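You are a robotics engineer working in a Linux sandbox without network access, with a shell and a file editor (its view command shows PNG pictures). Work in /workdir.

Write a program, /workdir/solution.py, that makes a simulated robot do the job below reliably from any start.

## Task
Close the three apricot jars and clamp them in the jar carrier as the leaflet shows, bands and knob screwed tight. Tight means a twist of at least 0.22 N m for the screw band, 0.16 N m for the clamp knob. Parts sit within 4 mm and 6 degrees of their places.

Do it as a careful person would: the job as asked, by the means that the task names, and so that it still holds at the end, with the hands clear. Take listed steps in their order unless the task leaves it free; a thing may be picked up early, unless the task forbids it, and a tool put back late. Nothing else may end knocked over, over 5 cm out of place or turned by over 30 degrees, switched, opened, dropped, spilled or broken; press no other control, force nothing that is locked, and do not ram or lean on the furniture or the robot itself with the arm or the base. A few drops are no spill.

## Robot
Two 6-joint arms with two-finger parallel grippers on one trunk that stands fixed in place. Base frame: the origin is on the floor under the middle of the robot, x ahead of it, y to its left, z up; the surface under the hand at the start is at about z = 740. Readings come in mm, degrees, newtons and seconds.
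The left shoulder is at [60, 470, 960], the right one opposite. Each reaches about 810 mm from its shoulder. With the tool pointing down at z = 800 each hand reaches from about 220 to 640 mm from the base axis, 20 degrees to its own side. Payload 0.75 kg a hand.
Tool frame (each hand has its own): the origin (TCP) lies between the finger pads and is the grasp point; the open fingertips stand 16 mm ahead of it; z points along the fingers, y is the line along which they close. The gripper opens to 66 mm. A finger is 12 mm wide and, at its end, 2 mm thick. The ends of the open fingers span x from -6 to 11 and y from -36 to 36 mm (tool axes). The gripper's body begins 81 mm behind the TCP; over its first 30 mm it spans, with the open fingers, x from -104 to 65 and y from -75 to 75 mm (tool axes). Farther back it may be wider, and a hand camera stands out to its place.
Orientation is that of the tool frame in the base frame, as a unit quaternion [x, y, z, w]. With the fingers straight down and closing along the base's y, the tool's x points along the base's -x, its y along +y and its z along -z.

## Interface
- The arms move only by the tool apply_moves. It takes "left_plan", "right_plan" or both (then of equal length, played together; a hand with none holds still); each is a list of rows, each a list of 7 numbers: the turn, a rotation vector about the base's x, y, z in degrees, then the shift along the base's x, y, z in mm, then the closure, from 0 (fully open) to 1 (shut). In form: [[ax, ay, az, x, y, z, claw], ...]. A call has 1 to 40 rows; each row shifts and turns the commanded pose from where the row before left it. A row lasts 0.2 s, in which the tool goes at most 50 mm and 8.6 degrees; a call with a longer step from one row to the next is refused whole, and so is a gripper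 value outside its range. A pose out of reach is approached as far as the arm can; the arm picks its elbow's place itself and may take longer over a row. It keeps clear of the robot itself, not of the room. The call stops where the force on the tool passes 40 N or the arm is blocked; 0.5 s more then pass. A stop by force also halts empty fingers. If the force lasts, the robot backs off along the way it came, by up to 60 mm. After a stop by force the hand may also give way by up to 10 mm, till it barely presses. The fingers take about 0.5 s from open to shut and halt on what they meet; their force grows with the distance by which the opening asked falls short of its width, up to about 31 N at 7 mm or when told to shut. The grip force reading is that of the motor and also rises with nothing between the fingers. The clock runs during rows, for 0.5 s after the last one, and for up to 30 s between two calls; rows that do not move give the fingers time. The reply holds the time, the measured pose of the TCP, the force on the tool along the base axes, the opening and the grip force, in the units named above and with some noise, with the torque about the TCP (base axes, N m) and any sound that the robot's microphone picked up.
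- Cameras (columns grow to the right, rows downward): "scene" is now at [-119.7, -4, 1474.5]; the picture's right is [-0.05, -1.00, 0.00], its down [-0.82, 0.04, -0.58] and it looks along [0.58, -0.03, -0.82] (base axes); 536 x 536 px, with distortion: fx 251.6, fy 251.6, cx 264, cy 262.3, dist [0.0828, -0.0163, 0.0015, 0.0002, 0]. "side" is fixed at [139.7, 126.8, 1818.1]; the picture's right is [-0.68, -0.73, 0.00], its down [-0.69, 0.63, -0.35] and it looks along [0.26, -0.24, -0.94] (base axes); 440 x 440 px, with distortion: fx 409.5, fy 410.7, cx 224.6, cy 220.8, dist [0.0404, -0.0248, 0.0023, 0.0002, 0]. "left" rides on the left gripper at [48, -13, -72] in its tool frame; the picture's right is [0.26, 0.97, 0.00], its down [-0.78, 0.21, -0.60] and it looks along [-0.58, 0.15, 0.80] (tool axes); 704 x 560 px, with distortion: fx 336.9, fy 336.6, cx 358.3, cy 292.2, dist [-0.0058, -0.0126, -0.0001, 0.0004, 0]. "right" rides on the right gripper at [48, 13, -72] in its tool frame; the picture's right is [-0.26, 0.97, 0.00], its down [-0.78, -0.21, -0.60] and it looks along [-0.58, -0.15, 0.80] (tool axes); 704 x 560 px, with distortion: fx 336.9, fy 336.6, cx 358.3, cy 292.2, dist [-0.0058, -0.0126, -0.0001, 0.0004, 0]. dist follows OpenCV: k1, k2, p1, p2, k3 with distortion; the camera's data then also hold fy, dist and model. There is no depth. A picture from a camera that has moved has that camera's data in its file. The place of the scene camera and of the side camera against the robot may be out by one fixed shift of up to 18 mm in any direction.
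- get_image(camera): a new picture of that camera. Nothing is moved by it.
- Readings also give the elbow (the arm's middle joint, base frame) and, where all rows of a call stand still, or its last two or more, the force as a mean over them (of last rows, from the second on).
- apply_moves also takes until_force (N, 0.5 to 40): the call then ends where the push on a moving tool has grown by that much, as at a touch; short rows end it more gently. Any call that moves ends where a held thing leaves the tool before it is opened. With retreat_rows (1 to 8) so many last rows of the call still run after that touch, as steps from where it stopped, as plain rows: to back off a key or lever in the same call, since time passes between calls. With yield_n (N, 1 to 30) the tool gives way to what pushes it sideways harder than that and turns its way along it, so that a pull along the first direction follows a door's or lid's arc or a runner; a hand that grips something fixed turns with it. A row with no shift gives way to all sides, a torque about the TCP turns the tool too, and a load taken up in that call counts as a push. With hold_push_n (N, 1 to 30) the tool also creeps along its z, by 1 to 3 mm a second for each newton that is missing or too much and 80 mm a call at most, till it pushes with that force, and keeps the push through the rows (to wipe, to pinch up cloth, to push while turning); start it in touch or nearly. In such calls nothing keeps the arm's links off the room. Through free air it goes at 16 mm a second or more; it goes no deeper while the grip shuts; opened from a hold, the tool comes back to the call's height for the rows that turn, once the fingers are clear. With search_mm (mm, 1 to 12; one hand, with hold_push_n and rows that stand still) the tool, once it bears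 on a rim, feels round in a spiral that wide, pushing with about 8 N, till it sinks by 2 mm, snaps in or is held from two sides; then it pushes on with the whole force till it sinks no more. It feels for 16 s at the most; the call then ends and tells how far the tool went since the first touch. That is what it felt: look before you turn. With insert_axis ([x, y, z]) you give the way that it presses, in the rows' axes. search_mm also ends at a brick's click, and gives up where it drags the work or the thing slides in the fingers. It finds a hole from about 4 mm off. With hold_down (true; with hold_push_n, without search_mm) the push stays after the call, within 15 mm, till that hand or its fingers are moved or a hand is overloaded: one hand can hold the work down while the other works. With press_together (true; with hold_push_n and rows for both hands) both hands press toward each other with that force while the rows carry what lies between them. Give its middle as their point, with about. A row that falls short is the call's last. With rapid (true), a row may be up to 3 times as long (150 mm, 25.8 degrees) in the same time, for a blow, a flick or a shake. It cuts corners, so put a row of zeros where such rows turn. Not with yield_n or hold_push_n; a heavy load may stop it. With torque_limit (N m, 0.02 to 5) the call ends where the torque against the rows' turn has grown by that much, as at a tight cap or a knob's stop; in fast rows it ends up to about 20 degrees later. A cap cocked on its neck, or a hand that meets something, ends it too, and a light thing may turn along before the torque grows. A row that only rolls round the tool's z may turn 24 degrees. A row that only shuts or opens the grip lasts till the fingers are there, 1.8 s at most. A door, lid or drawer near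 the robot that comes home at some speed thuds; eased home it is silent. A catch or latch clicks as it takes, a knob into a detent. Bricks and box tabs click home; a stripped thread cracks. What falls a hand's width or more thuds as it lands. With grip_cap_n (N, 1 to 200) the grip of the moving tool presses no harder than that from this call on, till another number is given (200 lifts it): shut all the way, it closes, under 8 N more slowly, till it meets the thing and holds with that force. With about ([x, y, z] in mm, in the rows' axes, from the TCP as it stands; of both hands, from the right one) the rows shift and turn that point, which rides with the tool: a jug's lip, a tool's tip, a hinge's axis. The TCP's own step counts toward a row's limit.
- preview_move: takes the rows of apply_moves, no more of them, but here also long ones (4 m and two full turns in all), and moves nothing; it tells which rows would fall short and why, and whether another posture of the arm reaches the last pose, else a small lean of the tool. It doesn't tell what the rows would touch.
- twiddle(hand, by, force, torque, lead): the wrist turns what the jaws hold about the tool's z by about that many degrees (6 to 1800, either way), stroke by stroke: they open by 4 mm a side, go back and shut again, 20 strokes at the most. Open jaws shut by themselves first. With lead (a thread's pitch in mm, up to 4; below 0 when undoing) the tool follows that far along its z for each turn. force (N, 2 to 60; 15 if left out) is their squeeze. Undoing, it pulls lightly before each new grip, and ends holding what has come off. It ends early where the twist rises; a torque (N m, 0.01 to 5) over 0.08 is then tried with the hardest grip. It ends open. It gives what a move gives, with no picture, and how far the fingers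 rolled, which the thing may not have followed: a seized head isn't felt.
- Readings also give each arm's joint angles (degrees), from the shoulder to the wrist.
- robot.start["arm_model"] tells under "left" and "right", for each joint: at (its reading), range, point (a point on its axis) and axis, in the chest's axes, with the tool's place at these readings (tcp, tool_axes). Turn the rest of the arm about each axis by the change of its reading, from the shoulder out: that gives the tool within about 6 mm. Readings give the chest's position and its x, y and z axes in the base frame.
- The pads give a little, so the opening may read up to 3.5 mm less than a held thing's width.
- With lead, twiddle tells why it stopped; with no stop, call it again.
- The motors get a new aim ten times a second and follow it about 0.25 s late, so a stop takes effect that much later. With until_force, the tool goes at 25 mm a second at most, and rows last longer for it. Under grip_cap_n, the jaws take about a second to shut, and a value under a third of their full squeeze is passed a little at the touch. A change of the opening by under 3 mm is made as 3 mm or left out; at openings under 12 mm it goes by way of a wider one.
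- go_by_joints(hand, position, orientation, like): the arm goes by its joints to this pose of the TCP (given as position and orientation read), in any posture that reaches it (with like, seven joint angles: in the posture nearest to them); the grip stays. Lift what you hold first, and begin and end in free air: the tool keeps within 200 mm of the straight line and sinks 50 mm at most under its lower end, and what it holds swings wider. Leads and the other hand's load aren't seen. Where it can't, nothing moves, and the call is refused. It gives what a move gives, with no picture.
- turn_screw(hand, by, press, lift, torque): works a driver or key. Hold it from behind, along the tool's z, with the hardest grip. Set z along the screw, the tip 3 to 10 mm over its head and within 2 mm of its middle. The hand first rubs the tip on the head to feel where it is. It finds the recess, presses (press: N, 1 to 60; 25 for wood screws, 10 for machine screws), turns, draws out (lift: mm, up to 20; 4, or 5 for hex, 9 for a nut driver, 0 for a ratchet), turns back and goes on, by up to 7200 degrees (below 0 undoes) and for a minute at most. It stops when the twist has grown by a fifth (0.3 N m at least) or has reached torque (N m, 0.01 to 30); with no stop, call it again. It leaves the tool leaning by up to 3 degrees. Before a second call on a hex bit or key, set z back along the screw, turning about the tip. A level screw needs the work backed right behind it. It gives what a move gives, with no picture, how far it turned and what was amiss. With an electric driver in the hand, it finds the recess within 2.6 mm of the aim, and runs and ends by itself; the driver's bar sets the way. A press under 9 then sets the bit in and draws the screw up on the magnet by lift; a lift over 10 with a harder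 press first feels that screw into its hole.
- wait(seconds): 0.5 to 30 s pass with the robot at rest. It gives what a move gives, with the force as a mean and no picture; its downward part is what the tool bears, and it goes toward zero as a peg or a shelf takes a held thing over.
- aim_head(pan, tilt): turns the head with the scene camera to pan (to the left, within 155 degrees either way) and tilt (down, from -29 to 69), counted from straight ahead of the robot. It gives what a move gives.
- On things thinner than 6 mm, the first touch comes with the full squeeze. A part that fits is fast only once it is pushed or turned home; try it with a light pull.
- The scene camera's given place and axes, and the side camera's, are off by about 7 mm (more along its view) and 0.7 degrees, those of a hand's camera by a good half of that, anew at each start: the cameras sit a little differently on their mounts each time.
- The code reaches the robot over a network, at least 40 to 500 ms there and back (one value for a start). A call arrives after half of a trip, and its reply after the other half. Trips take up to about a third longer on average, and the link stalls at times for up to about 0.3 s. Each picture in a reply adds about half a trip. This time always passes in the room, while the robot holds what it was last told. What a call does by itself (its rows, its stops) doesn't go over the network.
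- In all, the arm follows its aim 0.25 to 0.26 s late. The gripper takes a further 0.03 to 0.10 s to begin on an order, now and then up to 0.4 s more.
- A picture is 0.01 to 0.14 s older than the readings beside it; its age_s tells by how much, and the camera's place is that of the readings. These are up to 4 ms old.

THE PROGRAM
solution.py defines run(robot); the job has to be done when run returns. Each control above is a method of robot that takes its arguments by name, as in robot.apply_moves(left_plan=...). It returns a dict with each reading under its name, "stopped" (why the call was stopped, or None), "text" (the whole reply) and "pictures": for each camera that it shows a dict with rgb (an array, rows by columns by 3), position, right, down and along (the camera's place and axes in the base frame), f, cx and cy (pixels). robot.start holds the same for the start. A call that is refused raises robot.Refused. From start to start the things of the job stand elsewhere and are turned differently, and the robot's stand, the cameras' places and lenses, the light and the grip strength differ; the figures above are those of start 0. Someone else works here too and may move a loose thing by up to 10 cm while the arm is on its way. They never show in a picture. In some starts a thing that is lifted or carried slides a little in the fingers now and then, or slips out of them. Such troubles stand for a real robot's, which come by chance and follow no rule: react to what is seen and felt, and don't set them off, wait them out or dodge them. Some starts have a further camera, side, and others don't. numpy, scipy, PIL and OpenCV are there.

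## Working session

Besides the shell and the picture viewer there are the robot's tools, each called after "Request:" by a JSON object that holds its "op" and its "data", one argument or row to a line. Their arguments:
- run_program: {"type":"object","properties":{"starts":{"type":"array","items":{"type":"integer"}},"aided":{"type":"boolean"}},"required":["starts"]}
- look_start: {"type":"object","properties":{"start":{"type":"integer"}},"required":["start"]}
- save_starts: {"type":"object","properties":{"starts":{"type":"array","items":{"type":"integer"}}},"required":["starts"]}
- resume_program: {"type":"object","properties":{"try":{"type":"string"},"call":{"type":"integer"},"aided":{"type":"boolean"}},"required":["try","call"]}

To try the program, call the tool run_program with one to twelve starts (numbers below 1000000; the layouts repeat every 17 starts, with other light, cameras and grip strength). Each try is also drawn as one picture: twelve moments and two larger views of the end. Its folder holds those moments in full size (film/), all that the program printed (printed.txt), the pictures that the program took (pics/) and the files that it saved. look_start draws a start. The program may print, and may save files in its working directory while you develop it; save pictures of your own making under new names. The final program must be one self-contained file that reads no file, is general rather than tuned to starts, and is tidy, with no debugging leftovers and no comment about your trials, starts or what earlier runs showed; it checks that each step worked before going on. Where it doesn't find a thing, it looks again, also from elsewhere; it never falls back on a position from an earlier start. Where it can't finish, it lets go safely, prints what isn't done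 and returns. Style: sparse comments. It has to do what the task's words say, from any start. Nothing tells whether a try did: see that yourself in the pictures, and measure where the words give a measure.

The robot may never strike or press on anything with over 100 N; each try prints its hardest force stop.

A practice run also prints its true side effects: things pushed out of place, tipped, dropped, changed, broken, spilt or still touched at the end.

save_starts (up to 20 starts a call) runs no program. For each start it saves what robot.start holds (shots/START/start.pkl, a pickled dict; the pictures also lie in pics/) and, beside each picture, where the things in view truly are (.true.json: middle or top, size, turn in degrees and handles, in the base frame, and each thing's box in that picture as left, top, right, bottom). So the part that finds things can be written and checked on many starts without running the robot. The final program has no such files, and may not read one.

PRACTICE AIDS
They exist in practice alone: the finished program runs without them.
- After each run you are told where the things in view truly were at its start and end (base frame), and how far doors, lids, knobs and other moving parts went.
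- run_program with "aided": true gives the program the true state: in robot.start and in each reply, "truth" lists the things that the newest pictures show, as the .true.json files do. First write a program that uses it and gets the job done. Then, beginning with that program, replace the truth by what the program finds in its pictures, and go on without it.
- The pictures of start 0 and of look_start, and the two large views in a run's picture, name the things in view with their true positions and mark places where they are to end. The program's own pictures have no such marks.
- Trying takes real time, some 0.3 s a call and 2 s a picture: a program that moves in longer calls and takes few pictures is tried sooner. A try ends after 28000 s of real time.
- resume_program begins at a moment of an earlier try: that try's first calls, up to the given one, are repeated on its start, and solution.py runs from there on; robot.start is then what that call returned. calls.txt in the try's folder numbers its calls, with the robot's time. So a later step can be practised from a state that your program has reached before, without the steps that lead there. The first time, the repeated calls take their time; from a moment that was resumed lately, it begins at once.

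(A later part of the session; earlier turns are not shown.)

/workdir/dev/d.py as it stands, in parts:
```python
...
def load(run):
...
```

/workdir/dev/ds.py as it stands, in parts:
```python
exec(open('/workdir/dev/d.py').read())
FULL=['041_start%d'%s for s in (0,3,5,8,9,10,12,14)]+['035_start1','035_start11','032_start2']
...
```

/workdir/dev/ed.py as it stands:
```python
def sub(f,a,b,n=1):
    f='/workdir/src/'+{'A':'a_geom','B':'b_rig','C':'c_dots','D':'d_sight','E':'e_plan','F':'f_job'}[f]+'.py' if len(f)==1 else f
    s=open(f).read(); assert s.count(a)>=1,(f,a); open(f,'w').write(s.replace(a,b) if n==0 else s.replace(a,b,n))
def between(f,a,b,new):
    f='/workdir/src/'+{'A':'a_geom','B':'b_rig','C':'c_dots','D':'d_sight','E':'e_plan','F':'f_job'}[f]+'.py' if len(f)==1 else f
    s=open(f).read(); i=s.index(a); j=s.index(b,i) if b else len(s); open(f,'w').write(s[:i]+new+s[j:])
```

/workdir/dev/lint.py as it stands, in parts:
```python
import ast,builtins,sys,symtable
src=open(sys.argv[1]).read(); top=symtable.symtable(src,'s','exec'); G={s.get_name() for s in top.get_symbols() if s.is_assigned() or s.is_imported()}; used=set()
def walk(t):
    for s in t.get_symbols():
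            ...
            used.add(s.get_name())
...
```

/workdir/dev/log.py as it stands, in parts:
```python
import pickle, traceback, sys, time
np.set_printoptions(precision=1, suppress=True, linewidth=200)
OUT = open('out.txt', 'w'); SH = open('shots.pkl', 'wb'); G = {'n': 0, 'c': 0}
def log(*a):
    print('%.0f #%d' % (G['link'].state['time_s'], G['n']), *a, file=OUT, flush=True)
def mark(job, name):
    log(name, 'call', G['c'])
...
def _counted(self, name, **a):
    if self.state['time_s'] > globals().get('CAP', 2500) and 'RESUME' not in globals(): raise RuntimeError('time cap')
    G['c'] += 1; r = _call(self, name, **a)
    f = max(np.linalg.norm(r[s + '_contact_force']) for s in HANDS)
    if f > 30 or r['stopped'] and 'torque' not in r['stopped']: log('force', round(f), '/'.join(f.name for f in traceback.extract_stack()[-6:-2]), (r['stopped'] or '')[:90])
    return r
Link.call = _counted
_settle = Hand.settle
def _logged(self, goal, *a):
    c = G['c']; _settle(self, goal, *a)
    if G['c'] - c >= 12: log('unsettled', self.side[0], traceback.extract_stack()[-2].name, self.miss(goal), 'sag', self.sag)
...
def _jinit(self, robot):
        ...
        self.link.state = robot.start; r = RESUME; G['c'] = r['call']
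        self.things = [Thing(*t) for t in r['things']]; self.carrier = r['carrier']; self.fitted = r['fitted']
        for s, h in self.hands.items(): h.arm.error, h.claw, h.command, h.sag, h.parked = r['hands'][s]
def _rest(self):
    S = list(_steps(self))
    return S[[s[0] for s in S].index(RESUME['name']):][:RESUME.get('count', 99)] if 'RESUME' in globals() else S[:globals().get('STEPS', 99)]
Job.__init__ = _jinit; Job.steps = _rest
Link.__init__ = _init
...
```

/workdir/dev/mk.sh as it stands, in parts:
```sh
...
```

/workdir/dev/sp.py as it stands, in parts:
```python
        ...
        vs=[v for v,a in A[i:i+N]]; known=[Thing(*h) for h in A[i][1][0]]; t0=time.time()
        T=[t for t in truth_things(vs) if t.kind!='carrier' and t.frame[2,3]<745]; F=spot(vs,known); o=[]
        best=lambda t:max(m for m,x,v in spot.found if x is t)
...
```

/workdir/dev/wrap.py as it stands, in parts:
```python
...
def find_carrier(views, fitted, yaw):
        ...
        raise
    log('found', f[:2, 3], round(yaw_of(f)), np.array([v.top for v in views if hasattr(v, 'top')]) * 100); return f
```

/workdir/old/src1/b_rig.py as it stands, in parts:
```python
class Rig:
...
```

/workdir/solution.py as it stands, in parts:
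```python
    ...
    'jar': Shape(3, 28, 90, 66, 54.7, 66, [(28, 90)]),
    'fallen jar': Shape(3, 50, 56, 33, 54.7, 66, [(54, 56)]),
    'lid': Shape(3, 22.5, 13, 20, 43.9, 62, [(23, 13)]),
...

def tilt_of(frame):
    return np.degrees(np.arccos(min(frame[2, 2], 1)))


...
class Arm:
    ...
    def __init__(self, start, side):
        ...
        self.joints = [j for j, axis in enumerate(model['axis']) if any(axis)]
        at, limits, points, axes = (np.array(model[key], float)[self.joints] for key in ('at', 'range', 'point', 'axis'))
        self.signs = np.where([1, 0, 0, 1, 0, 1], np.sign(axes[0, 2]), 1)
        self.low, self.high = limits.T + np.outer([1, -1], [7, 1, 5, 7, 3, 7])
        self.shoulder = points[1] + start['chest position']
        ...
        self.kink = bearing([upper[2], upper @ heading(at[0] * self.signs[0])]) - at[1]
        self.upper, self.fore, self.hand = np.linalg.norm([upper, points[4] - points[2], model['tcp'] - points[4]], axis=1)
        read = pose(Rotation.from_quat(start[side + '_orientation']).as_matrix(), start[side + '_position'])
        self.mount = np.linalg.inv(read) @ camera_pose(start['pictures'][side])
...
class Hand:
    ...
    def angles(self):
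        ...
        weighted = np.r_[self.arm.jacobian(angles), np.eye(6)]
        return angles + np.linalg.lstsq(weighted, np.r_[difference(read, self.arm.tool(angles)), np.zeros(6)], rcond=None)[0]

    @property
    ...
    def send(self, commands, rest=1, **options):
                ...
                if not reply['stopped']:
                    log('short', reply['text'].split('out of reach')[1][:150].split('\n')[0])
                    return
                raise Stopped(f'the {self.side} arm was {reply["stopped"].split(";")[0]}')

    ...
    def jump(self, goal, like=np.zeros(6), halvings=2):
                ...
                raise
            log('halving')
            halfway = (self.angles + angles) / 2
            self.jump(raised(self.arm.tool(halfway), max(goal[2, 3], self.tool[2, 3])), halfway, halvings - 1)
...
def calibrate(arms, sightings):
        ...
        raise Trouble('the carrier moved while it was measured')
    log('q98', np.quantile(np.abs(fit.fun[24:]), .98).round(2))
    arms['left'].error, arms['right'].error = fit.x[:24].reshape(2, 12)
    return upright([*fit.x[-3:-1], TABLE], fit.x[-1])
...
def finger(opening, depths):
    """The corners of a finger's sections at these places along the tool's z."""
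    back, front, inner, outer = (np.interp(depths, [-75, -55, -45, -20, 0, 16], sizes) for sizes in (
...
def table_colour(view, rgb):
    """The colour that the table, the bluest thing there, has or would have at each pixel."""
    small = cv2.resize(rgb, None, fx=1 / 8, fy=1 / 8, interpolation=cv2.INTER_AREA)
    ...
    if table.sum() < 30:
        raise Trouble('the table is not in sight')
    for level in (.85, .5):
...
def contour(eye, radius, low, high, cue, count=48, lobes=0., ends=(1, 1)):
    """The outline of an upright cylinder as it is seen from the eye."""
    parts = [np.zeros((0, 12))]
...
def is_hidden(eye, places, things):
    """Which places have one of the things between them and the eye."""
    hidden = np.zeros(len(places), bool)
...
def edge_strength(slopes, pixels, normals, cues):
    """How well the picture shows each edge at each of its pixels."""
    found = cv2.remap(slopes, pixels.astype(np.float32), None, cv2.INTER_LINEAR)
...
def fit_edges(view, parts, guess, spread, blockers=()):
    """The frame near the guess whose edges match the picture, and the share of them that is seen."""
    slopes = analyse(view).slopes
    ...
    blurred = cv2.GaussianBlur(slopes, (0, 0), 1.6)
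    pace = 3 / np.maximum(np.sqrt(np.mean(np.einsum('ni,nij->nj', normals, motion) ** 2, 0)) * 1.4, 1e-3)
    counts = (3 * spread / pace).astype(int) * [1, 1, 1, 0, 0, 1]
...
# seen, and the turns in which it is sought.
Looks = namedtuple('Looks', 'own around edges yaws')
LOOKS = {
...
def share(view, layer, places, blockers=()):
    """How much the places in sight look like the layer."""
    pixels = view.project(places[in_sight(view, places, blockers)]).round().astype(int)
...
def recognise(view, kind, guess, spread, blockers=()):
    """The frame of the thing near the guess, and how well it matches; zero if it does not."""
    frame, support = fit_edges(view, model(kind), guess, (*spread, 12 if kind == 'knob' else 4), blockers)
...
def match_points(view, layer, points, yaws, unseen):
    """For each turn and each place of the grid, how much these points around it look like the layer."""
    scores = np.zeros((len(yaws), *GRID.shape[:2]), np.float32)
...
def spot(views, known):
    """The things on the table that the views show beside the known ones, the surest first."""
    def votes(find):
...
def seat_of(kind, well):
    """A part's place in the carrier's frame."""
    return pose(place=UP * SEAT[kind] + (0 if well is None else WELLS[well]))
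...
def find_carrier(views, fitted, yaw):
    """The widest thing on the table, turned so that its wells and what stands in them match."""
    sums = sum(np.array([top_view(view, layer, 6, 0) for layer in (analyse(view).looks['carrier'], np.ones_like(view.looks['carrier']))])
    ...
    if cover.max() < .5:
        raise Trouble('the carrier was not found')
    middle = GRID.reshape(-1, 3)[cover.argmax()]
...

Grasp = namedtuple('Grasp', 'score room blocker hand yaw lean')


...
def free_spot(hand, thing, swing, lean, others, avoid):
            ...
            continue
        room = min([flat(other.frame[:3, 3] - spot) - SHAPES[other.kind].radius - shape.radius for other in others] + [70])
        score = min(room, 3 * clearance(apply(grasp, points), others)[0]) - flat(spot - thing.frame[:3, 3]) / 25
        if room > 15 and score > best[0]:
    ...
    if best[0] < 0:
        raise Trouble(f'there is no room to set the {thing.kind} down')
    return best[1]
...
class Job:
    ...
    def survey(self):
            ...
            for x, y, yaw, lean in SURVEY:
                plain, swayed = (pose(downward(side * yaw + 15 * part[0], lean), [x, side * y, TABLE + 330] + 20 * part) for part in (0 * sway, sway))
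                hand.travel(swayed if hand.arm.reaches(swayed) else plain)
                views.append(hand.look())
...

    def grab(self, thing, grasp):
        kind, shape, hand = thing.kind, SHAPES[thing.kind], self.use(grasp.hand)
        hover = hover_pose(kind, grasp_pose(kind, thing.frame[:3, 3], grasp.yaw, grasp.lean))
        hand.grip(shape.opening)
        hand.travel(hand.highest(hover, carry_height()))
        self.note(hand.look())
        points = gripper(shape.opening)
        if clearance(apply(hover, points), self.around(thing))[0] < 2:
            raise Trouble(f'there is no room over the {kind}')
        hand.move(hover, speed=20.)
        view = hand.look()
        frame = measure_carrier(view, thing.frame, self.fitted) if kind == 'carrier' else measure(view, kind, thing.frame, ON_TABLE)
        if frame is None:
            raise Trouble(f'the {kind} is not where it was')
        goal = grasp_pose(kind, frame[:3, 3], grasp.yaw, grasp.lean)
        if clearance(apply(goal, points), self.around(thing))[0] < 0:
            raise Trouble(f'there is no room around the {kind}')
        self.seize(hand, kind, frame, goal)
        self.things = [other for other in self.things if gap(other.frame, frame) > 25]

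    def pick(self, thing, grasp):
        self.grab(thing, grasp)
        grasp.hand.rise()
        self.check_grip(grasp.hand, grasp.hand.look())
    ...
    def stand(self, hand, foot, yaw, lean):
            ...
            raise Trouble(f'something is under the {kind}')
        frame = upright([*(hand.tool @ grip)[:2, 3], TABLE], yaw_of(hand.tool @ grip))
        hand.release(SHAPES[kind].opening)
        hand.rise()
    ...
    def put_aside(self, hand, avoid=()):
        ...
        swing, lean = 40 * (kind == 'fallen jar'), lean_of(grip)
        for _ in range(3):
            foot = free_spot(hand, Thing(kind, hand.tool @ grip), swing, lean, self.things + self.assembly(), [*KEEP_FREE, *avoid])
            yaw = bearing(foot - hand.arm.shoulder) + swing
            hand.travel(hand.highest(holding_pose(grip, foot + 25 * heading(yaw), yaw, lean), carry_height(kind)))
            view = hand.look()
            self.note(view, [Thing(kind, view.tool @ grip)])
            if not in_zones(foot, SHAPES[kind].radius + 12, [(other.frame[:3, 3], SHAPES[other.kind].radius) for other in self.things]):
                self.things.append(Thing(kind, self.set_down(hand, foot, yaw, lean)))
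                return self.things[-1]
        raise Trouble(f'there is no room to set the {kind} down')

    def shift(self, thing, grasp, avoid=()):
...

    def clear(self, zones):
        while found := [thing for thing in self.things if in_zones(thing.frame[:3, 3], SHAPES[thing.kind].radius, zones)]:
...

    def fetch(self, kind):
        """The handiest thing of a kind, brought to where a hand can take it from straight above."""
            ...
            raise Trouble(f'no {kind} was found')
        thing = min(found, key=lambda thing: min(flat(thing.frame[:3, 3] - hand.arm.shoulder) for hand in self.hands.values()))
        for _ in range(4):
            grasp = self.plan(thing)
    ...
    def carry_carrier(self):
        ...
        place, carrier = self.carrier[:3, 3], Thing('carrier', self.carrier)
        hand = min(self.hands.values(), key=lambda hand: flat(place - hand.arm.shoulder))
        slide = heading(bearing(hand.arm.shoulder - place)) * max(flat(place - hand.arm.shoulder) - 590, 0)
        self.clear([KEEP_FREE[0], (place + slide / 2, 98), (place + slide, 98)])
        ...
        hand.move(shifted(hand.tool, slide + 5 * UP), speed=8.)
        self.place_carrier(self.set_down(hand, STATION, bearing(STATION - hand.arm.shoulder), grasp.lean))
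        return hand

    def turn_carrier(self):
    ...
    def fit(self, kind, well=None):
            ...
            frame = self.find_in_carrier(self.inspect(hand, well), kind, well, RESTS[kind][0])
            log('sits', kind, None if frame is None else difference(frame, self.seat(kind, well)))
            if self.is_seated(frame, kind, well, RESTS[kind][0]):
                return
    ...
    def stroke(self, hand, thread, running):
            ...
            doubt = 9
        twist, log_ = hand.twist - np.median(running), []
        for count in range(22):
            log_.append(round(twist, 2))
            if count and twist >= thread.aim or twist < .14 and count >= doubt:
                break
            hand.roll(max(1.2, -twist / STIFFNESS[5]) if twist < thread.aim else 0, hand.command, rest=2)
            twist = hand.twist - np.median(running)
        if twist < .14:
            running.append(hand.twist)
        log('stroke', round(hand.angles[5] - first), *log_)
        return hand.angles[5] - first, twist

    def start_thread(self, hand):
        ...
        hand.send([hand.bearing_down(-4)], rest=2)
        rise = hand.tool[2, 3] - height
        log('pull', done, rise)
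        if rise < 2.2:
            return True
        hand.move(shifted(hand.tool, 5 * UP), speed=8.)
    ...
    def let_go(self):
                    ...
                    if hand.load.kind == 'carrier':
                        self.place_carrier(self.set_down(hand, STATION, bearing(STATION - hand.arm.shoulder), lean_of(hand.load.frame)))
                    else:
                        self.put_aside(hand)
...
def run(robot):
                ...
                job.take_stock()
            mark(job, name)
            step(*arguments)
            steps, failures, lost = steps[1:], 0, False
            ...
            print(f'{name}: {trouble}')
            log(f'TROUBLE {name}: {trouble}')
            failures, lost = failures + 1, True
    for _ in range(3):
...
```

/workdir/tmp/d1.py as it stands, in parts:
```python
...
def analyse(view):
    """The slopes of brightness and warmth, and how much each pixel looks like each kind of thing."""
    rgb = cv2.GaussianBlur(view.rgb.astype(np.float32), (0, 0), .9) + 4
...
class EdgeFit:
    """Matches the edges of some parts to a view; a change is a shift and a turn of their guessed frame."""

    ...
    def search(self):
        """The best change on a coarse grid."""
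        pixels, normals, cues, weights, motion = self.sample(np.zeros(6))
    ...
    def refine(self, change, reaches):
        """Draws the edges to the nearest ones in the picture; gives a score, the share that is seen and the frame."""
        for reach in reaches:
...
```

```bash
cd /workdir; cat > src/d_sight.py <<'E'


BASE = 172, 838    # the front and the top of the robot's base


def finger(opening, depths):
    """The corners of a finger's sections at these places along the tool's z."""
    back, front, inner, outer = (np.interp(depths, [-75, -55, -45, -20, 0, 16], sizes) for sizes in (
        [-24, -25, -31, -19, -10, -6], [19, 22, 29, 18, 12, 11], [8, 6, 5, 3, 1, 0], [27, 27, 27, 19, 10, 3]))
    return np.array([np.c_[x, opening / 2 + y, depths] for x in (back, 0 * back, front) for y in (inner, outer)])


@lru_cache(maxsize=1)
def finger_mask(view):
    mask = np.zeros(view.rgb.shape[:2], np.uint8)
    for span in ([16., 0], [0., -20], [-20., -45], [-45., -62]):
        for side in (1, -1):
            corners = apply(view.tool, finger(view.width, np.array(span)).reshape(-1, 3) * [1, side, 1])
            cv2.fillConvexPoly(mask, cv2.convexHull(view.project(corners).round().astype(np.int32)), 1)
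    return cv2.dilate(mask, np.ones((3, 3))) > 0


def ramp(values, low, high):
    return np.clip((values - low) / (high - low), 0, 1)


def over_table(places):
    return (places[..., 0] > 200) & (places[..., 0] < 770) & (np.abs(places[..., 1]) < 660)


def table_colour(view, rgb):
    """The colour that the table, the bluest thing there, has or would have at each pixel."""
    small = cv2.resize(rgb, None, fx=1 / 8, fy=1 / 8, interpolation=cv2.INTER_AREA)
    pixels = np.dstack(np.indices(small.shape[:2])[::-1]) * 8 + 4
    table = over_table(view.on_plane(pixels, TABLE).reshape(small.shape))
    table &= (small[..., 1] > 45) & ~finger_mask(view)[4::8, 4::8]
    if table.sum() < 30:
        raise Trouble('the table is not in sight')
    blueness = np.log(small[..., 2] / small[..., 0])
    for level in (.85, .5):
        table &= np.abs(blueness - np.quantile(blueness[table], level, method='nearest')) < .11
    layers = np.dstack([small, np.ones_like(blueness)]) * table[..., None]
    sums = cv2.GaussianBlur(layers, (0, 0), 5) + .01 * layers.mean((0, 1))
    return cv2.resize(sums[..., :3] / sums[..., 3:], rgb.shape[1::-1])


@lru_cache(maxsize=1)
def analyse(view):
    """The slopes of brightness and warmth, and how much each pixel looks like each kind of thing."""
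    rgb = cv2.GaussianBlur(view.rgb.astype(np.float32), (0, 0), .9) + 4
    table = table_colour(view, rgb)
    layers = np.dstack([rgb.mean(2), rgb[..., 0] - np.median(table[::8, ::8, 0] / table[::8, ::8, 2]) * rgb[..., 2]])
    scale = 8 * (cv2.GaussianBlur(layers[..., 0], (0, 0), 6) + 21)
    relative = np.log(rgb / table)
    light, warmth = relative.mean(2), relative[..., 0] - relative[..., 2]
    golden = ramp(warmth, .45, .7) * ramp(light, -1.5, -1.1)
    grey = ramp(warmth, .08, .18) * ramp(warmth, .7, .5) * ramp(light, -.9, -.6)
    return {'slopes': np.dstack([cv2.Sobel(layers, -1, 1, 0), cv2.Sobel(layers, -1, 0, 1)]) / scale[..., None],
            'jar': golden, 'fallen jar': golden, 'band': golden, 'star': grey, 'carrier': grey + golden,
            'lid': grey * (1 + ramp(light, -.05, .15)) / 2, 'knob': ramp(light, -.3, -.8) * (1 - golden),
            'table': ramp(np.abs(warmth), .2, .1) * ramp(light, -1, -.7)}


# An edge is a row of place, direction, outward direction and cue. A cue holds the weights of brightness and warmth
# inside the edge, and whether their signs count.
ANY, WARM, DARK, BRIGHT = (1, 1, 0), (0, 1.5, 1), (-1, 0, 1), (1, 0, 1)


def edge_rows(places, directions, outward, cue):
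    return np.hstack(np.broadcast_arrays(places, directions, outward, cue))


def ring(radius, z, cue, count=48, lobes=0.):
    angles = np.arange(count) * 360. / count
    out, wave = heading(angles), np.radians(8 * angles)[:, None]
    return edge_rows((radius + lobes * np.cos(wave)) * out + z * UP,
                     (radius * heading(angles + 90) - 8 * lobes * np.sin(wave) * out) * 2 * np.pi / count, out, cue)


def line(start, end, outward, cue, count=8):
    return edge_rows(np.linspace(start, end, count), (end - start) / count, outward, cue)


def contour(eye, radius, low, high, cue, count=48, lobes=0., ends=(1, 1)):
    """The outline of an upright cylinder as it is seen from the eye."""
    parts = [np.zeros((0, 12))]
    for z, cap in np.array([(low, -1), (high, 1)])[np.flatnonzero(ends)]:
        rim = ring(radius, z, cue, count, lobes)
        rim = rim[(rim[:, 6:9] @ eye > radius) != (cap * (eye[2] - z) > 0)]
        parts.append(rim + cap * np.eye(12)[8])
    if flat(eye) > radius and high - low > 11:
        for side in (-1, 1):
            out = heading(bearing(eye) + side * np.degrees(np.arccos(radius / flat(eye))))
            parts.append(line(radius * out + low * UP, radius * out + high * UP, out, cue, int((high - low) / 5) + 2))
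    return np.vstack(parts)


def jar_edges(eye):
    syrup = ring(19.2, 80, WARM) if eye[2] > 110 else contour(eye, 19.2, 79, 80, WARM, ends=(0, 1))
    return [syrup, contour(eye, 25.3, 4.5, 66, WARM, ends=(1, 0)),
            contour(eye, 28, 1, 67, ANY, ends=(1, 0)), contour(eye, 22.9, 77.5, 89, ANY, 32, ends=(0, 1))]


def star_edges(_):
    parts = [ring(11.9, 15.7, ANY, 32), ring(4.68, 15.7, ANY, 24)]
    for angle in (0., 120., 240.):
        out, side = heading(angle), heading(angle + 90)
        root, tip = 16 * out + 3 * UP, 79.5 * out + 3 * UP
        parts += [line(root + 8.75 * way, tip - 3 * out + 8.75 * way, way, ANY) for way in (side, -side)]
        parts.append(line(tip - 5 * side, tip + 5 * side, out, ANY, 3))
    return parts


def carrier_edges(eye):
    plate = contour(eye, 87.8, -.7, 5.5, WARM, 120)
    plate = plate[~is_hidden(eye, plate[:, :3], [Thing('well', pose(place=well)) for well in WELLS])]
    rim, dot = np.vstack([ring(30.8, 23, DARK, 24), ring(32.6, 23, BRIGHT, 24)]), ring(2.15, 8, DARK, 4)
    at_rim = DOTS + (eye - DOTS) * 16 / (eye[2] - 8)
    return [plate, ring(3.4, 131.3, ANY, 12), contour(eye, 3.9, 20, 128, ANY, ends=(0, 0)),
            *(rim + np.r_[place, np.zeros(9)] for place in WELLS),
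            *(dot + np.r_[place, np.zeros(9)] for place in DOTS[flat(at_rim - WELLS.repeat(19, 0)) < 27])]


EDGES = {
    'carrier': carrier_edges,
    'jar': jar_edges,
    'lid': lambda eye: [contour(eye, 22.5, 8.5, 12.7, ANY, 64)],
    'band': lambda eye: [ring(26.9, 20, ANY), ring(17.85, 20, ANY)],
    'star': star_edges,
    'knob': lambda eye: [contour(eye, 16.75, 18.3, 28.2, DARK, 80, .55)],
}
SOLIDS = {'jar': (28, 1, 88), 'lid': (21.5, 1, 12), 'band': (26, 1, 19), 'star': (11, 1, 15), 'knob': (16, 17, 26),
          'well': (33, 5, 24), 'arm': (10, -3, 0)}    # radius, bottom and top of what blocks the sight


def is_hidden(eye, places, things):
    """Which places have one of the things between them and the eye."""
    hidden = np.zeros(len(places), bool)
    for kind, frame in things:
        if kind in SOLIDS:
            radius, low, high = SOLIDS[kind]
            start, ends = apply(np.linalg.inv(frame), eye), apply(np.linalg.inv(frame), places)
            rays = ends - start
            rises = np.where(rays[:, 2] == 0, 1e-9, rays[:, 2])
            first, last = np.sort(([[low], [high]] - start[2]) / rises, 0).clip(0, 1)
            nearest = np.clip(-rays[:, :2] @ start[:2] / (flat(rays) ** 2 + 1e-9), first, last)
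            hidden |= (first < last) & (flat(start + nearest[:, None] * rays) < radius)
    return hidden


def in_sight(view, places, blockers):
    pixels = view.project(places).round().astype(int)
    seen = np.all((pixels > 4) & (pixels < np.array(view.rgb.shape[1::-1]) - 5), 1)
    seen[seen] = ~finger_mask(view)[tuple(pixels[seen].T[::-1])] & ~is_hidden(view.pose[:3, 3], places[seen], blockers)
    return seen


def visible_edges(view, parts, frame, blockers):
    """Places, pixels, outward normals, cues and lengths of the edges in sight; the parts are given in the frame."""
    eye, found = view.pose[:3, 3], []
    things = [Thing(kind, frame @ local) for kind, local in parts]
    for thing in things:
        rows = np.vstack(EDGES[thing.kind](apply(np.linalg.inv(thing.frame), eye)))
        rows[:, :9] = (rows[:, :9].reshape(-1, 3) @ thing.frame[:3, :3].T).reshape(-1, 9)
        rows[:, :3] += thing.frame[:3, 3]
        others = [other for other in things + blockers if other is not thing or thing.kind == 'star']
        found.append(rows[in_sight(view, rows[:, :3], others)])
    places, directions, outward, cues = np.split(np.vstack(found), 4, 1)
    pixels = view.project(places)
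    normals = (view.project(places + .01 * directions) - pixels) @ [[0, 1], [-1, 0]]
    normals *= np.sign(np.sum(normals * (view.project(places + outward) - pixels), 1))[:, None]
    lengths = flat(normals) + 1e-9
    return places, pixels, normals / lengths[:, None], cues, lengths


def edge_strength(slopes, pixels, normals, cues):
    """How well the picture shows each edge at each of its pixels."""
    found = cv2.remap(slopes, pixels.astype(np.float32), None, cv2.INTER_LINEAR)
    x, y = normals.T[..., None, None]
    across, along = (np.where(cues[:, 2:], np.sum(part * cues[:, None, :2], -1), flat(part))
                     for part in (-found[..., :2] * x - found[..., 2:] * y, found[..., :2] * y - found[..., 2:] * x))
    return np.maximum(across - .5 * np.abs(along), 0)


class EdgeFit:
    """Matches the edges of some parts to a view; a change is a shift and a turn of their guessed frame."""

    def __init__(self, view, parts, guess, spread, blockers):
        self.view, self.parts, self.guess, self.blockers = view, parts, guess, list(blockers)
        self.slopes = analyse(view)['slopes']
        self.spread = np.array(spread, float)[[0, 0, 1, 2, 2, 3]] + 1e-3
        self.pivot = apply(guess @ parts[0].frame, UP * SHAPES[parts[0].kind].height * .7)

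    def frame(self, change):
        return pose(turn(change[3:]), self.pivot + change[:3]) @ shifted(self.guess, -self.pivot)

    def sample(self, change):
        places, pixels, normals, cues, lengths = visible_edges(self.view, self.parts, self.frame(change), self.blockers)
        if len(pixels) < 15:
            raise LookupError
        steps = [*np.eye(3), *(np.cross(np.radians(axis), places - self.pivot - change[:3]) for axis in np.eye(3))]
        motion = np.stack([self.view.project(places + step) - pixels for step in steps], -1)
        return pixels, normals, cues, lengths / lengths.sum(), motion

    def search(self):
        """The best change on a coarse grid."""
        pixels, normals, cues, weights, motion = self.sample(np.zeros(6))
        blurred = cv2.GaussianBlur(self.slopes, (0, 0), 1.6)
        pace = 2.1 / np.maximum(np.sqrt(np.mean(np.einsum('ni,nij->nj', normals, motion) ** 2, 0)), 1e-3)
        counts = (3 * self.spread / pace).astype(int) * [1, 1, 1, 0, 0, 1]
        grid = np.stack(np.meshgrid(*[np.arange(-n, n + 1) * step for n, step in zip(counts, pace)]), -1).reshape(-1, 6)
        grid, scores = grid[np.linalg.norm(grid / self.spread, axis=1) < 3.2], []
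        for part in np.array_split(grid, len(grid) * len(pixels) // 100000 + 1):
            strength = edge_strength(blurred, pixels[:, None] + part @ motion.transpose(0, 2, 1), normals, cues)
            scores.append(weights @ (strength / (strength + .015)) - .006 * np.sum((part / self.spread) ** 2, 1))
        return grid[np.argmax(np.concatenate(scores))]

    def refine(self, change, reaches):
        """Draws the edges to the nearest ones in the picture; gives a score, the share that is seen and the frame."""
        for reach in reaches:
            pixels, normals, cues, weights, motion = self.sample(change)
            offsets, motion = np.linspace(-reach, reach, 33), np.einsum('ni,nij->nj', normals, motion)
            strength = edge_strength(self.slopes, pixels[:, None] + offsets[:, None] * normals[:, None], normals, cues)
            peaks = strength * (strength >= ndimage.maximum_filter1d(strength, 3, 1))
            peaks[:, [0, -1]] = 0
            best = np.argmax(peaks / (peaks + .02) * np.exp(-.5 * (offsets / reach) ** 2), 1)
            peaks, misses = peaks[np.arange(len(best)), best], offsets[best]
            for _ in range(4):
                trust = weights * len(weights) / 2 * peaks / (peaks + .02) / (1 + (3 * misses / reach) ** 2)
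                step = np.linalg.solve(motion.T * trust @ motion + np.diag(self.spread ** -2),
                                       motion.T * trust @ offsets[best] - change / self.spread ** 2)
                misses = offsets[best] - motion @ step
            change = change + step
        score = weights @ (peaks / (peaks + .01) * np.exp(-.5 * misses ** 2))
        support = weights @ ((peaks > .0086) & (np.abs(misses) < 1.3))
        return score - .004 * np.sum((change / self.spread) ** 2), support, self.frame(change)


def fit_edges(view, parts, guess, spread, blockers=()):
    """The frame near the guess whose edges match the picture, and the share of them that is seen."""
    fit = EdgeFit(view, parts, guess, spread, blockers)
    sight = np.r_[fit.pivot - view.pose[:3, 3], 0, 0, 0]
    try:
        change = fit.search()
        results = [fit.refine(change, (8, 6, 4, 3, 2, 2))]
        if spread[1] > 2:    # edges that run side by side also match at wrong distances
            starts = [np.zeros(6), *(change + sight / np.linalg.norm(sight) * step for step in (-8, -4, 0, 4))]
            results += [fit.refine(start, (4, 3, 3, 2, 2)) for start in starts]
    except LookupError:
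        return guess, 0.
    _, support, frame = max(results, key=lambda result: result[0])
    return frame, support


def circles(*sizes):
    return np.vstack([radius * heading(np.arange(0., 360, 20)) + z * UP for radius, z in sizes])


LYING = pose(turn([0, 90, 0]), [-48, 0, 28])    # a fallen jar, in the frame under its middle


def model(kind):
    return [Thing('jar', LYING) if kind == 'fallen jar' else Thing(kind, np.eye(4))]


# Points of a thing that show its colour, points around it that show the table, the share of its edges that has to be
# seen, and the turns in which it is sought.
Looks = namedtuple('Looks', 'own around edges yaws')
LOOKS = {
    'jar': Looks(circles((18, 12), (12, 40), (17, 70)), circles((40, 10), (38, 70)), .3, [0]),
    'fallen jar': Looks(box((-35, 19), (-18, 18), (28, 28), step=9), circles((40, 28)) * [1.5, 1, 1],
                        .4, range(0, 360, 15)),
    'lid': Looks(circles((9, 13), (18, 13)), circles((32, 6)), .55, [0]),
    'band': Looks(circles((22.4, 20)), circles((38, 10)), .7, [0]),
    'knob': Looks(circles((7, 28), (13, 25)), circles((27, 18)), .4, [0]),
    'star': Looks(np.vstack([reach * WELLS + 3 * UP for reach in np.linspace(.35, 1.4, 8)]),
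                  np.vstack([reach * WELLS @ turn(UP * side) for reach in (.7, 1.3) for side in (-60, -30, 30)]),
                  .6, range(0, 120, 10)),
}
GRID = np.dstack(np.broadcast_arrays(*np.ogrid[140:840:3., -740:740:3.], TABLE))


def share(view, layer, places, blockers=()):
    """How much the places in sight look like the layer."""
    pixels = view.project(places[in_sight(view, places, blockers)]).round().astype(int)
    return analyse(view)[layer][tuple(pixels.T[::-1])].sum() / max(len(pixels), .25 * len(places))


def recognise(view, kind, guess, spread, blockers=()):
    """The frame of the thing near the guess, and how well it matches; zero if it does not."""
    frame, support = fit_edges(view, model(kind), guess, (*spread, 12 if kind == 'knob' else 4), blockers)
    colour = share(view, kind, apply(frame, LOOKS[kind].own), blockers)
    return frame, support * colour * (support > LOOKS[kind].edges and colour > .2)


def measure(view, kind, guess, spread):
    frame, match = recognise(view, kind, guess, spread)
    return frame if match else None


def top_view(view, layer, z, unseen):
    pixels = view.project(GRID + z * UP).astype(np.float32)
    layer = np.where(finger_mask(view), np.float32(unseen), layer)
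    return cv2.remap(layer, pixels, None, cv2.INTER_LINEAR, borderValue=unseen)


def match_points(view, layer, points, yaws, unseen):
    """For each turn and each place of the grid, how much these points around it look like the layer."""
    scores = np.zeros((len(yaws), *GRID.shape[:2]), np.float32)
    for z in np.unique(points[:, 2]):
        plane = top_view(view, analyse(view)[layer], z, unseen)
        for score, yaw in zip(scores, yaws):
            kernel, cells = np.zeros((61, 61), np.float32), points[points[:, 2] == z] @ turn(-UP * yaw) / 3 + 30.5
            np.add.at(kernel, tuple(cells.astype(int).T[:2]), 1 / len(points))
            score += cv2.filter2D(plane, -1, kernel)
    return scores


def candidates(view, kind):
    own, around, _, yaws = LOOKS[kind]
    scores = match_points(view, kind, own, yaws, .2) ** 2 * match_points(view, 'table', around, yaws, .6)
    near = flat(GRID - view.pose[:3, 3]) < 1.3 * (view.pose[2, 3] - TABLE)
    best = cv2.GaussianBlur(scores.max(0), (0, 0), 1.2) * over_table(GRID) * near
    for row, column in np.argwhere((best > .35) & (best == ndimage.maximum_filter(best, 17))):
        for flip in (0, 180) if kind == 'fallen jar' else [0]:
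            yield upright(GRID[row, column], yaws[scores[:, row, column].argmax()] + flip)


def overlap(thing, other):
    reach = sum(14 if kind == 'star' else SHAPES[kind].radius * .9 for kind, _ in (thing, other))
    return gap(thing.frame, other.frame) < (80 if thing.kind == other.kind == 'star' else reach)


def finds_in(view, known):
    for kind, looks in LOOKS.items():
        for guess in candidates(view, kind):
            frame, match = recognise(view, kind, guess, (3, 1, 0), known)
            match *= in_sight(view, apply(frame, looks.own), known).mean()
            itself = [Thing(part, frame @ local) for part, local in model(kind)]
            apart = share(view, 'table', apply(frame, looks.around), itself)
            thing = Thing(kind, on_table(frame))
            if match > looks.edges + .1 and apart > .62 and not any(overlap(thing, other) for other in known):
                yield match, thing


def spot(views, known):
    """The things on the table that the views show beside the known ones, the surest first."""
    def votes(find):
        kind, frame = find[1]
        return sum(match ** 3 for match, other in finds if other.kind == kind and gap(other.frame, frame) < 18
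                   and (kind != 'fallen jar' or other.frame[:3, 0] @ frame[:3, 0] > .9)), find[0]

    finds, things = [find for view in views for find in finds_in(view, known)], []
    for _, thing in sorted(finds, key=votes, reverse=True):
        if not any(overlap(thing, other) for other in things):
            things.append(thing)
    return things


def seat_of(kind, well):
    """A part's place in the carrier's frame."""
    return pose(place=UP * SEAT[kind] + (0 if well is None else WELLS[well]))


def measure_carrier(view, guess, fitted, load=None):
    blockers = [Thing(kind, guess @ seat_of(kind, well)) for kind, well in fitted]
    blockers += [Thing(load.kind, view.tool @ load.frame)] if load else []
    blockers += [Thing('arm', frame @ pose(place=place))
                 for kind, frame in blockers if kind == 'star' for place in LOOKS[kind].own]
    frame, support = fit_edges(view, model('carrier'), guess, (4, 1.5, .4, 2), blockers)
    return frame if support > .5 else None


def find_carrier(views, fitted, yaw):
    """The widest thing on the table, turned so that its wells and what stands in them match."""
    sums = sum(np.array([top_view(view, layer, 6, 0) for layer in (analyse(view)['carrier'], np.float32(1))])
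               / np.linalg.norm(GRID - view.pose[:3, 3], axis=2) ** 4 for view in views)
    disc = cv2.getStructuringElement(cv2.MORPH_ELLIPSE, (59, 59))
    cover = cv2.filter2D(sums[0] / (sums[1] + 1e-13) * over_table(GRID), -1, disc / disc.sum())
    if cover.max() < .5:
        raise Trouble('the carrier was not found')
    middle = GRID.reshape(-1, 3)[cover.argmax()]
    view = max(views, key=lambda view: in_sight(view, middle + DOTS, []).mean() - flat(middle - view.pose[:3, 3]) / 1e3)
    parts = model('carrier') + [Thing(kind, seat_of(kind, well)) for kind, well in fitted]
    fits = [fit_edges(view, parts, upright(middle, yaw + more), (4, 2, 0, 2)) for more in range(-60, 60, 10)]
    return max(fits, key=lambda fit: fit[1])[0]
E
cat > tmp/e1.py <<'E'
exec(open('/workdir/dev/ed.py').read())
sub('A','''def tilt_of(frame):''','''def on_table(frame):
    return upright([*frame[:2, 3], TABLE], yaw_of(frame))


def tilt_of(frame):''')
sub('A','''        at, limits, points, axes = (np.array(model[key], float)[self.joints] for key in ('at', 'range', 'point', 'axis'))
''','''        at, limits, points, axes = (np.array(model[key], float)[self.joints]
                                    for key in ('at', 'range', 'point', 'axis'))
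''')
sub('A','''        self.upper, self.fore, self.hand = np.linalg.norm([upper, points[4] - points[2], model['tcp'] - points[4]], axis=1)
''','''        self.upper, self.fore, self.hand = map(np.linalg.norm, (upper, points[4] - points[2], model['tcp'] - points[4]))
''')
sub('B','''        return angles + np.linalg.lstsq(weighted, np.r_[difference(read, self.arm.tool(angles)), np.zeros(6)], rcond=None)[0]
''','''        miss = np.r_[difference(read, self.arm.tool(angles)), np.zeros(6)]
        return angles + np.linalg.lstsq(weighted, miss, rcond=None)[0]
''')
sub('B','''                    log('short', reply['text'].split('out of reach')[1][:150].split('\\n')[0])
''','')
sub('B','''            log('halving')
''','')
sub('C','''    log('q98', np.quantile(np.abs(fit.fun[24:]), .98).round(2))
''','')
sub('E','''        room = min([flat(other.frame[:3, 3] - spot) - SHAPES[other.kind].radius - shape.radius for other in others] + [70])
''','''        room = min(70, *(flat(frame[:3, 3] - spot) - SHAPES[kind].radius - shape.radius for kind, frame in others))
''')
sub('F','''                plain, swayed = (pose(downward(side * yaw + 15 * part[0], lean), [x, side * y, TABLE + 330] + 20 * part) for part in (0 * sway, sway))
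''','''                plain = pose(downward(side * yaw, lean), [x, side * y, TABLE + 330])
                swayed = pose(downward(side * yaw + 15 * sway[0], lean), plain[:3, 3] + 20 * sway)
''')
between('F','    def grab(self','    def pick(self','''    def grab(self, thing, grasp):
        kind, hand = thing.kind, self.use(grasp.hand)
        hand.grip(SHAPES[kind].opening)
        hand.travel(hand.highest(hover_pose(kind, grasp.over(thing)), carry_height()))
        self.note(hand.look())
        thing = next((other for other in self.things if other.kind == kind and overlap(other, thing)), thing)
        hover, points = hover_pose(kind, grasp.over(thing)), gripper(SHAPES[kind].opening)
        if clearance(apply(hover, points), self.around(thing))[0] < 2:
            raise Trouble(f'there is no room over the {kind}')
        hand.move(hover, speed=20.)
        if kind == 'carrier':
            frame = measure_carrier(hand.look(), thing.frame, self.fitted)
        else:
            frame = measure(hand.look(), kind, thing.frame, ON_TABLE)
        if frame is None:
            raise Trouble(f'the {kind} is not where it was')
        goal = grasp.over(Thing(kind, frame))
        if clearance(apply(goal, points), self.around(thing))[0] < 0:
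            raise Trouble(f'there is no room around the {kind}')
        self.seize(hand, kind, frame, goal)
        self.things = [other for other in self.things if gap(other.frame, frame) > 25]

''')
sub('E','''Grasp = namedtuple('Grasp', 'score room blocker hand yaw lean')
''','''class Grasp(namedtuple('Grasp', 'score room blocker hand yaw lean')):
    def over(self, thing):
        return grasp_pose(thing.kind, thing.frame[:3, 3], self.yaw, self.lean)
''')
sub('F','''        frame = upright([*(hand.tool @ grip)[:2, 3], TABLE], yaw_of(hand.tool @ grip))
''','''        frame = on_table(hand.tool @ grip)
''')
between('F','''        for _ in range(3):
            foot = free_spot''','''        raise Trouble(f'there is no room to set''','''        for _ in range(3):
            others = self.things + self.assembly()
            foot = free_spot(hand, Thing(kind, hand.tool @ grip), swing, lean, others, [*KEEP_FREE, *avoid])
            yaw = bearing(foot - hand.arm.shoulder) + swing
            hand.travel(hand.highest(holding_pose(grip, foot + 25 * heading(yaw), yaw, lean), carry_height(kind)))
            view = hand.look()
            self.note(view, [Thing(kind, view.tool @ grip)])
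            if not self.within([(foot, SHAPES[kind].radius + 12)]):
                self.things.append(Thing(kind, self.set_down(hand, foot, yaw, lean)))
                return self.things[-1]
''')
between('F','    def clear(self','    def fetch(self','''    def within(self, zones):
        return [thing for thing in self.things if in_zones(thing.frame[:3, 3], SHAPES[thing.kind].radius, zones)]

    def clear(self, zones):
        while found := self.within(zones):
            thing = max(found, key=lambda thing: SHAPES[thing.kind].height)
            self.shift(thing, self.plan(thing), zones)

    def nearest_hand(self, thing):
        return min(self.hands.values(), key=lambda hand: flat(thing.frame[:3, 3] - hand.arm.shoulder))

''')
sub('F','''        thing = min(found, key=lambda thing: min(flat(thing.frame[:3, 3] - hand.arm.shoulder) for hand in self.hands.values()))
''','''        thing = min(found, key=lambda thing: flat(thing.frame[:3, 3] - self.nearest_hand(thing).arm.shoulder))
''')
sub('F','''        hand = min(self.hands.values(), key=lambda hand: flat(place - hand.arm.shoulder))
''','''        hand = self.nearest_hand(carrier)
''')
sub('F','''            log('sits', kind, None if frame is None else difference(frame, self.seat(kind, well)))
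''','')
sub('F','''        twist, log_ = hand.twist - np.median(running), []
''','''        twist = hand.twist - np.median(running)
''')
sub('F','''            log_.append(round(twist, 2))
''','')
sub('F','''        log('stroke', round(hand.angles[5] - first), *log_)
''','')
sub('F','''        rise = hand.tool[2, 3] - height
        log('pull', done, rise)
        if rise < 2.2:
''','''        if hand.tool[2, 3] - height < 2.2:
''')
sub('F','''        self.place_carrier(self.set_down(hand, STATION, bearing(STATION - hand.arm.shoulder), grasp.lean))
        return hand
''','''        self.land_carrier(hand, grasp.lean)
        return hand

    def land_carrier(self, hand, lean):
        self.place_carrier(self.set_down(hand, STATION, bearing(STATION - hand.arm.shoulder), lean))
''')
sub('F','''                        self.place_carrier(self.set_down(hand, STATION, bearing(STATION - hand.arm.shoulder), lean_of(hand.load.frame)))
''','''                        self.land_carrier(hand, lean_of(hand.load.frame))
''')
sub('F','''            mark(job, name)
''','')
sub('F','''            log(f'TROUBLE {name}: {trouble}')
''','')
E
python tmp/e1.py; awk 'length>120 {print FILENAME": "FNR": "length}' src/*.py; . dev/mk.sh; mk; python dev/lint.py solution.py; grep -n "log(" solution.py
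```

```text
unused {'_', 'run'}
564:    blueness = np.log(small[..., 2] / small[..., 0])
579:    relative = np.log(rgb / table)
```

```bash
cd /workdir; cat > tmp/e2.py <<'E'
exec(open('/workdir/dev/ed.py').read())
L='/workdir/dev/log.py'
sub(L,"""    print('%.0f #%d' % (G['link'].state['time_s'], G['n']), *a, file=OUT, flush=True)
""","""    _print('%.0f #%d' % (G['link'].state['time_s'], G['n']), *a, file=OUT, flush=True)
_print = print
def print(*a): _print(*a); log('TROUBLE' if ':' in a[0] else 'DONE', *a)
""")
sub(L,"""    G['c'] += 1; r = _call(self, name, **a)
""","""    G['c'] += 1
    try: r = _call(self, name, **a)
    except Trouble as t: log('refused', str(t)[:120]); raise
    if 'out of reach' in r['text'] and not r['stopped']: log('short', '/'.join(f.name for f in traceback.extract_stack()[-6:-2]), r['text'].split('out of reach')[1][:110].split('\\n')[0])
    if 'thud' in r['text'] or 'crack' in r['text']: log('SOUND', [l for l in r['text'].split('\\n') if 'thud' in l or 'crack' in l][0][:120])
""")
sub(L,"""    return S[[s[0] for s in S].index(RESUME['name']):][:RESUME.get('count', 99)] if 'RESUME' in globals() else S[:globals().get('STEPS', 99)]
""","""    S = [(n, (lambda *a, n=n, f=f: (mark(self, n), f(*a))), a) for n, f, a in S]
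    return S[[s[0] for s in S].index(RESUME['name']):][:RESUME.get('count', 99)] if 'RESUME' in globals() else S[:globals().get('STEPS', 99)]
_seated, _stroke, _send, _st = Job.is_seated, Job.stroke, Hand.send, Job.start_thread
def _is_seated(self, frame, kind, well, over=0):
    r = _seated(self, frame, kind, well, over); log('sits' if traceback.extract_stack()[-2].name == 'fit' else 'sits2', kind, None if frame is None else difference(frame, self.seat(kind, well)), '' if r else 'BAD'); return r
def _stroke2(self, hand, thread, running):
    G['tw'] = []; base = np.median(running); d, t = _stroke(self, hand, thread, running); log('stroke', round(d), *[round(x - base, 2) for x in G.pop('tw')]); return d, t
def _send2(self, *a, **k):
    z = self.tool[2, 3]
    try: _send(self, *a, **k)
    finally:
        if 'tw' in G: G['tw'].append(self.twist)
    if traceback.extract_stack()[-2].name == 'start_thread': log('pull', round(self.tool[2, 3] - z, 1))
Job.is_seated, Job.stroke, Hand.send = _is_seated, _stroke2, _send2
""")
sub(L,"self.fitted = r['fitted']\n","self.fitted = r['fitted']; self.sightings = [None]\n")
E
python tmp/e2.py
cat > dev/hook.py <<'E'
_fe, _sh, _sp0 = fit_edges, share, spot
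def fit_edges(view, *a, **k):
    f, s = _fe(view, *a, **k); view.scores = (s, 0); view.top = sorted(getattr(view, 'top', []) + [s] * (a[2] == (4, 2, 0, 2)))[::-1][:3]; return f, s
def share(view, layer, *a, **k):
    c = _sh(view, layer, *a, **k)
    if layer != 'table': view.scores = (view.scores[0], c)
    return c
E
python - <<'E'
exec(open('/workdir/dev/ed.py').read())
sub('/workdir/dev/wrap.py',"np.array([v.top for v in views if hasattr(v, 'top')])","np.array([v.top for v in views if getattr(v, 'top', 0)])")
sub('/workdir/dev/d.py',"np.set_printoptions(precision=1, supp","exec(open('/workdir/dev/hook.py').read())\n_refine=EdgeFit.refine\nnp.set_printoptions(precision=1, supp")
sub('/workdir/dev/sp.py',"R=[]\n","""_fi=finds_in
def finds_in(v,k):
    r=list(_fi(v,k)); FOUND.extend(r); return r
R=[]
""")
sub('/workdir/dev/sp.py',"F=spot(vs,known); o=[]","FOUND=[]; F=spot(vs,known); o=[]; spot.found=[(sum(m2**3 for m2,x2 in FOUND if x2.kind==x.kind and gap(x2.frame,x.frame)<18),x,m) for m,x in FOUND]")
E
cat >> dev/mk.sh <<'E'
mkdev() { mk dev/log.py dev/hook.py dev/wrap.py; echo "CAP = ${1:-3200}" >> solution.py; python dev/lint.py solution.py; }
E
. dev/mk.sh; mkdev; (python dev/jv.py knob &  python dev/sp.py 042_start7; wait); cat dev/stub.py
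```

```text
undefined RESUME in _init
undefined RESUME in _jinit
undefined RESUME in _rest
unused {'sys', '_', 'as_things', '_sp0', 'CAP', '_st'}
knob grab 10 xy [1.5 3.8 4. ] z [-1.2 -1.1  0.2  1.1  1.2] e [75.8 77.7 95.1] [15156  1181 22149]
knob pick 10 xy [0.6 1.6 2.2] z [-2.7 -1.1 -0.3  0.2  0.4] e [65.  79.6 90.6] [15157  1182 22150]
knob stand 5 xy [0.9 1.  1. ] z [-0.5 -0.4 -0.1 -0.  -0. ] e [58.2 65.3 82.6] [15159  1184  2165]
knob offer 12 xy [0.2 0.3 0.5] z [-0.2 -0.2 -0.1 -0.   0. ] e [89.1 90.1 93.1] [15166 22159 15165]
knob inspect 18 xy [1.2 1.5 1.8] z [-1.5 -0.9  0.   1.6  3.5] e [87.  90.1 94.3] [15169 15167  2189]
7 0 11 | 7 14 11 | 7 28 9 | 7 42 9 | jar 6 match,n,gap,rival [0.49 0.52 0.66 0.75] [4. 4. 4. 5.] [3.13 4.31 6.59 7.45] [0.   0.   0.13 0.41]
fallen jar 2 match,n,gap,rival [0.27 0.27 0.28 0.29] [2. 2. 2. 2.] [6.24 6.26 6.32 6.4 ] [0. 0. 0. 0.]
lid 12 match,n,gap,rival [2.84 3.03 3.86 4.49] [3.  3.1 4.  5. ] [5.24 5.36 5.91 8.2 ] [0. 0. 0. 0.]
band 12 match,n,gap,rival [2.58 2.86 4.   6.  ] [3. 3. 4. 6.] [4.41 4.61 6.17 7.13] [0. 0. 0. 0.]
knob 4 match,n,gap,rival [0.89 1.05 1.61 1.84] [1.  1.3 2.5 3. ] [3.6  3.67 4.31 5.04] [0. 0. 0. 0.]
star 4 match,n,gap,rival [2.75 2.79 3.22 3.77] [3.  3.  3.5 4. ] [5.63 5.66 5.97 6.48] [0. 0. 0. 0.]
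def _near(view, kind, guess, r):
    c = [t.frame for t in as_things(view.truth) if t.kind == kind and np.linalg.norm((t.frame - guess)[:3, 3]) < r]
    if not c: return None
    f = c[0]
    y = yaw_of(guess) + (wrap(yaw_of(f) - yaw_of(guess), 120) if kind in ('star', 'carrier') else 0)
    return upright(f[:3, 3], y)
def spot(view, hidden):
    record(view, 'spot', hidden)
    return [t for t in as_things(view.truth) if t.kind != 'carrier' and t.frame[2, 3] < TABLE + 4]
def find_carrier(views):
    return [t.frame for v in views for t in as_things(v.truth) if t.kind == 'carrier'][-1]
def measure(view, kind, guess, spread, held=False):
    record(view, 'measure', kind, guess, spread, held); return _near(view, kind, guess, 15)
def measure_carrier(view, guess, fitted, load=None):
    record(view, 'carrier', guess, fitted, load); return _near(view, 'carrier', guess, 15)
```

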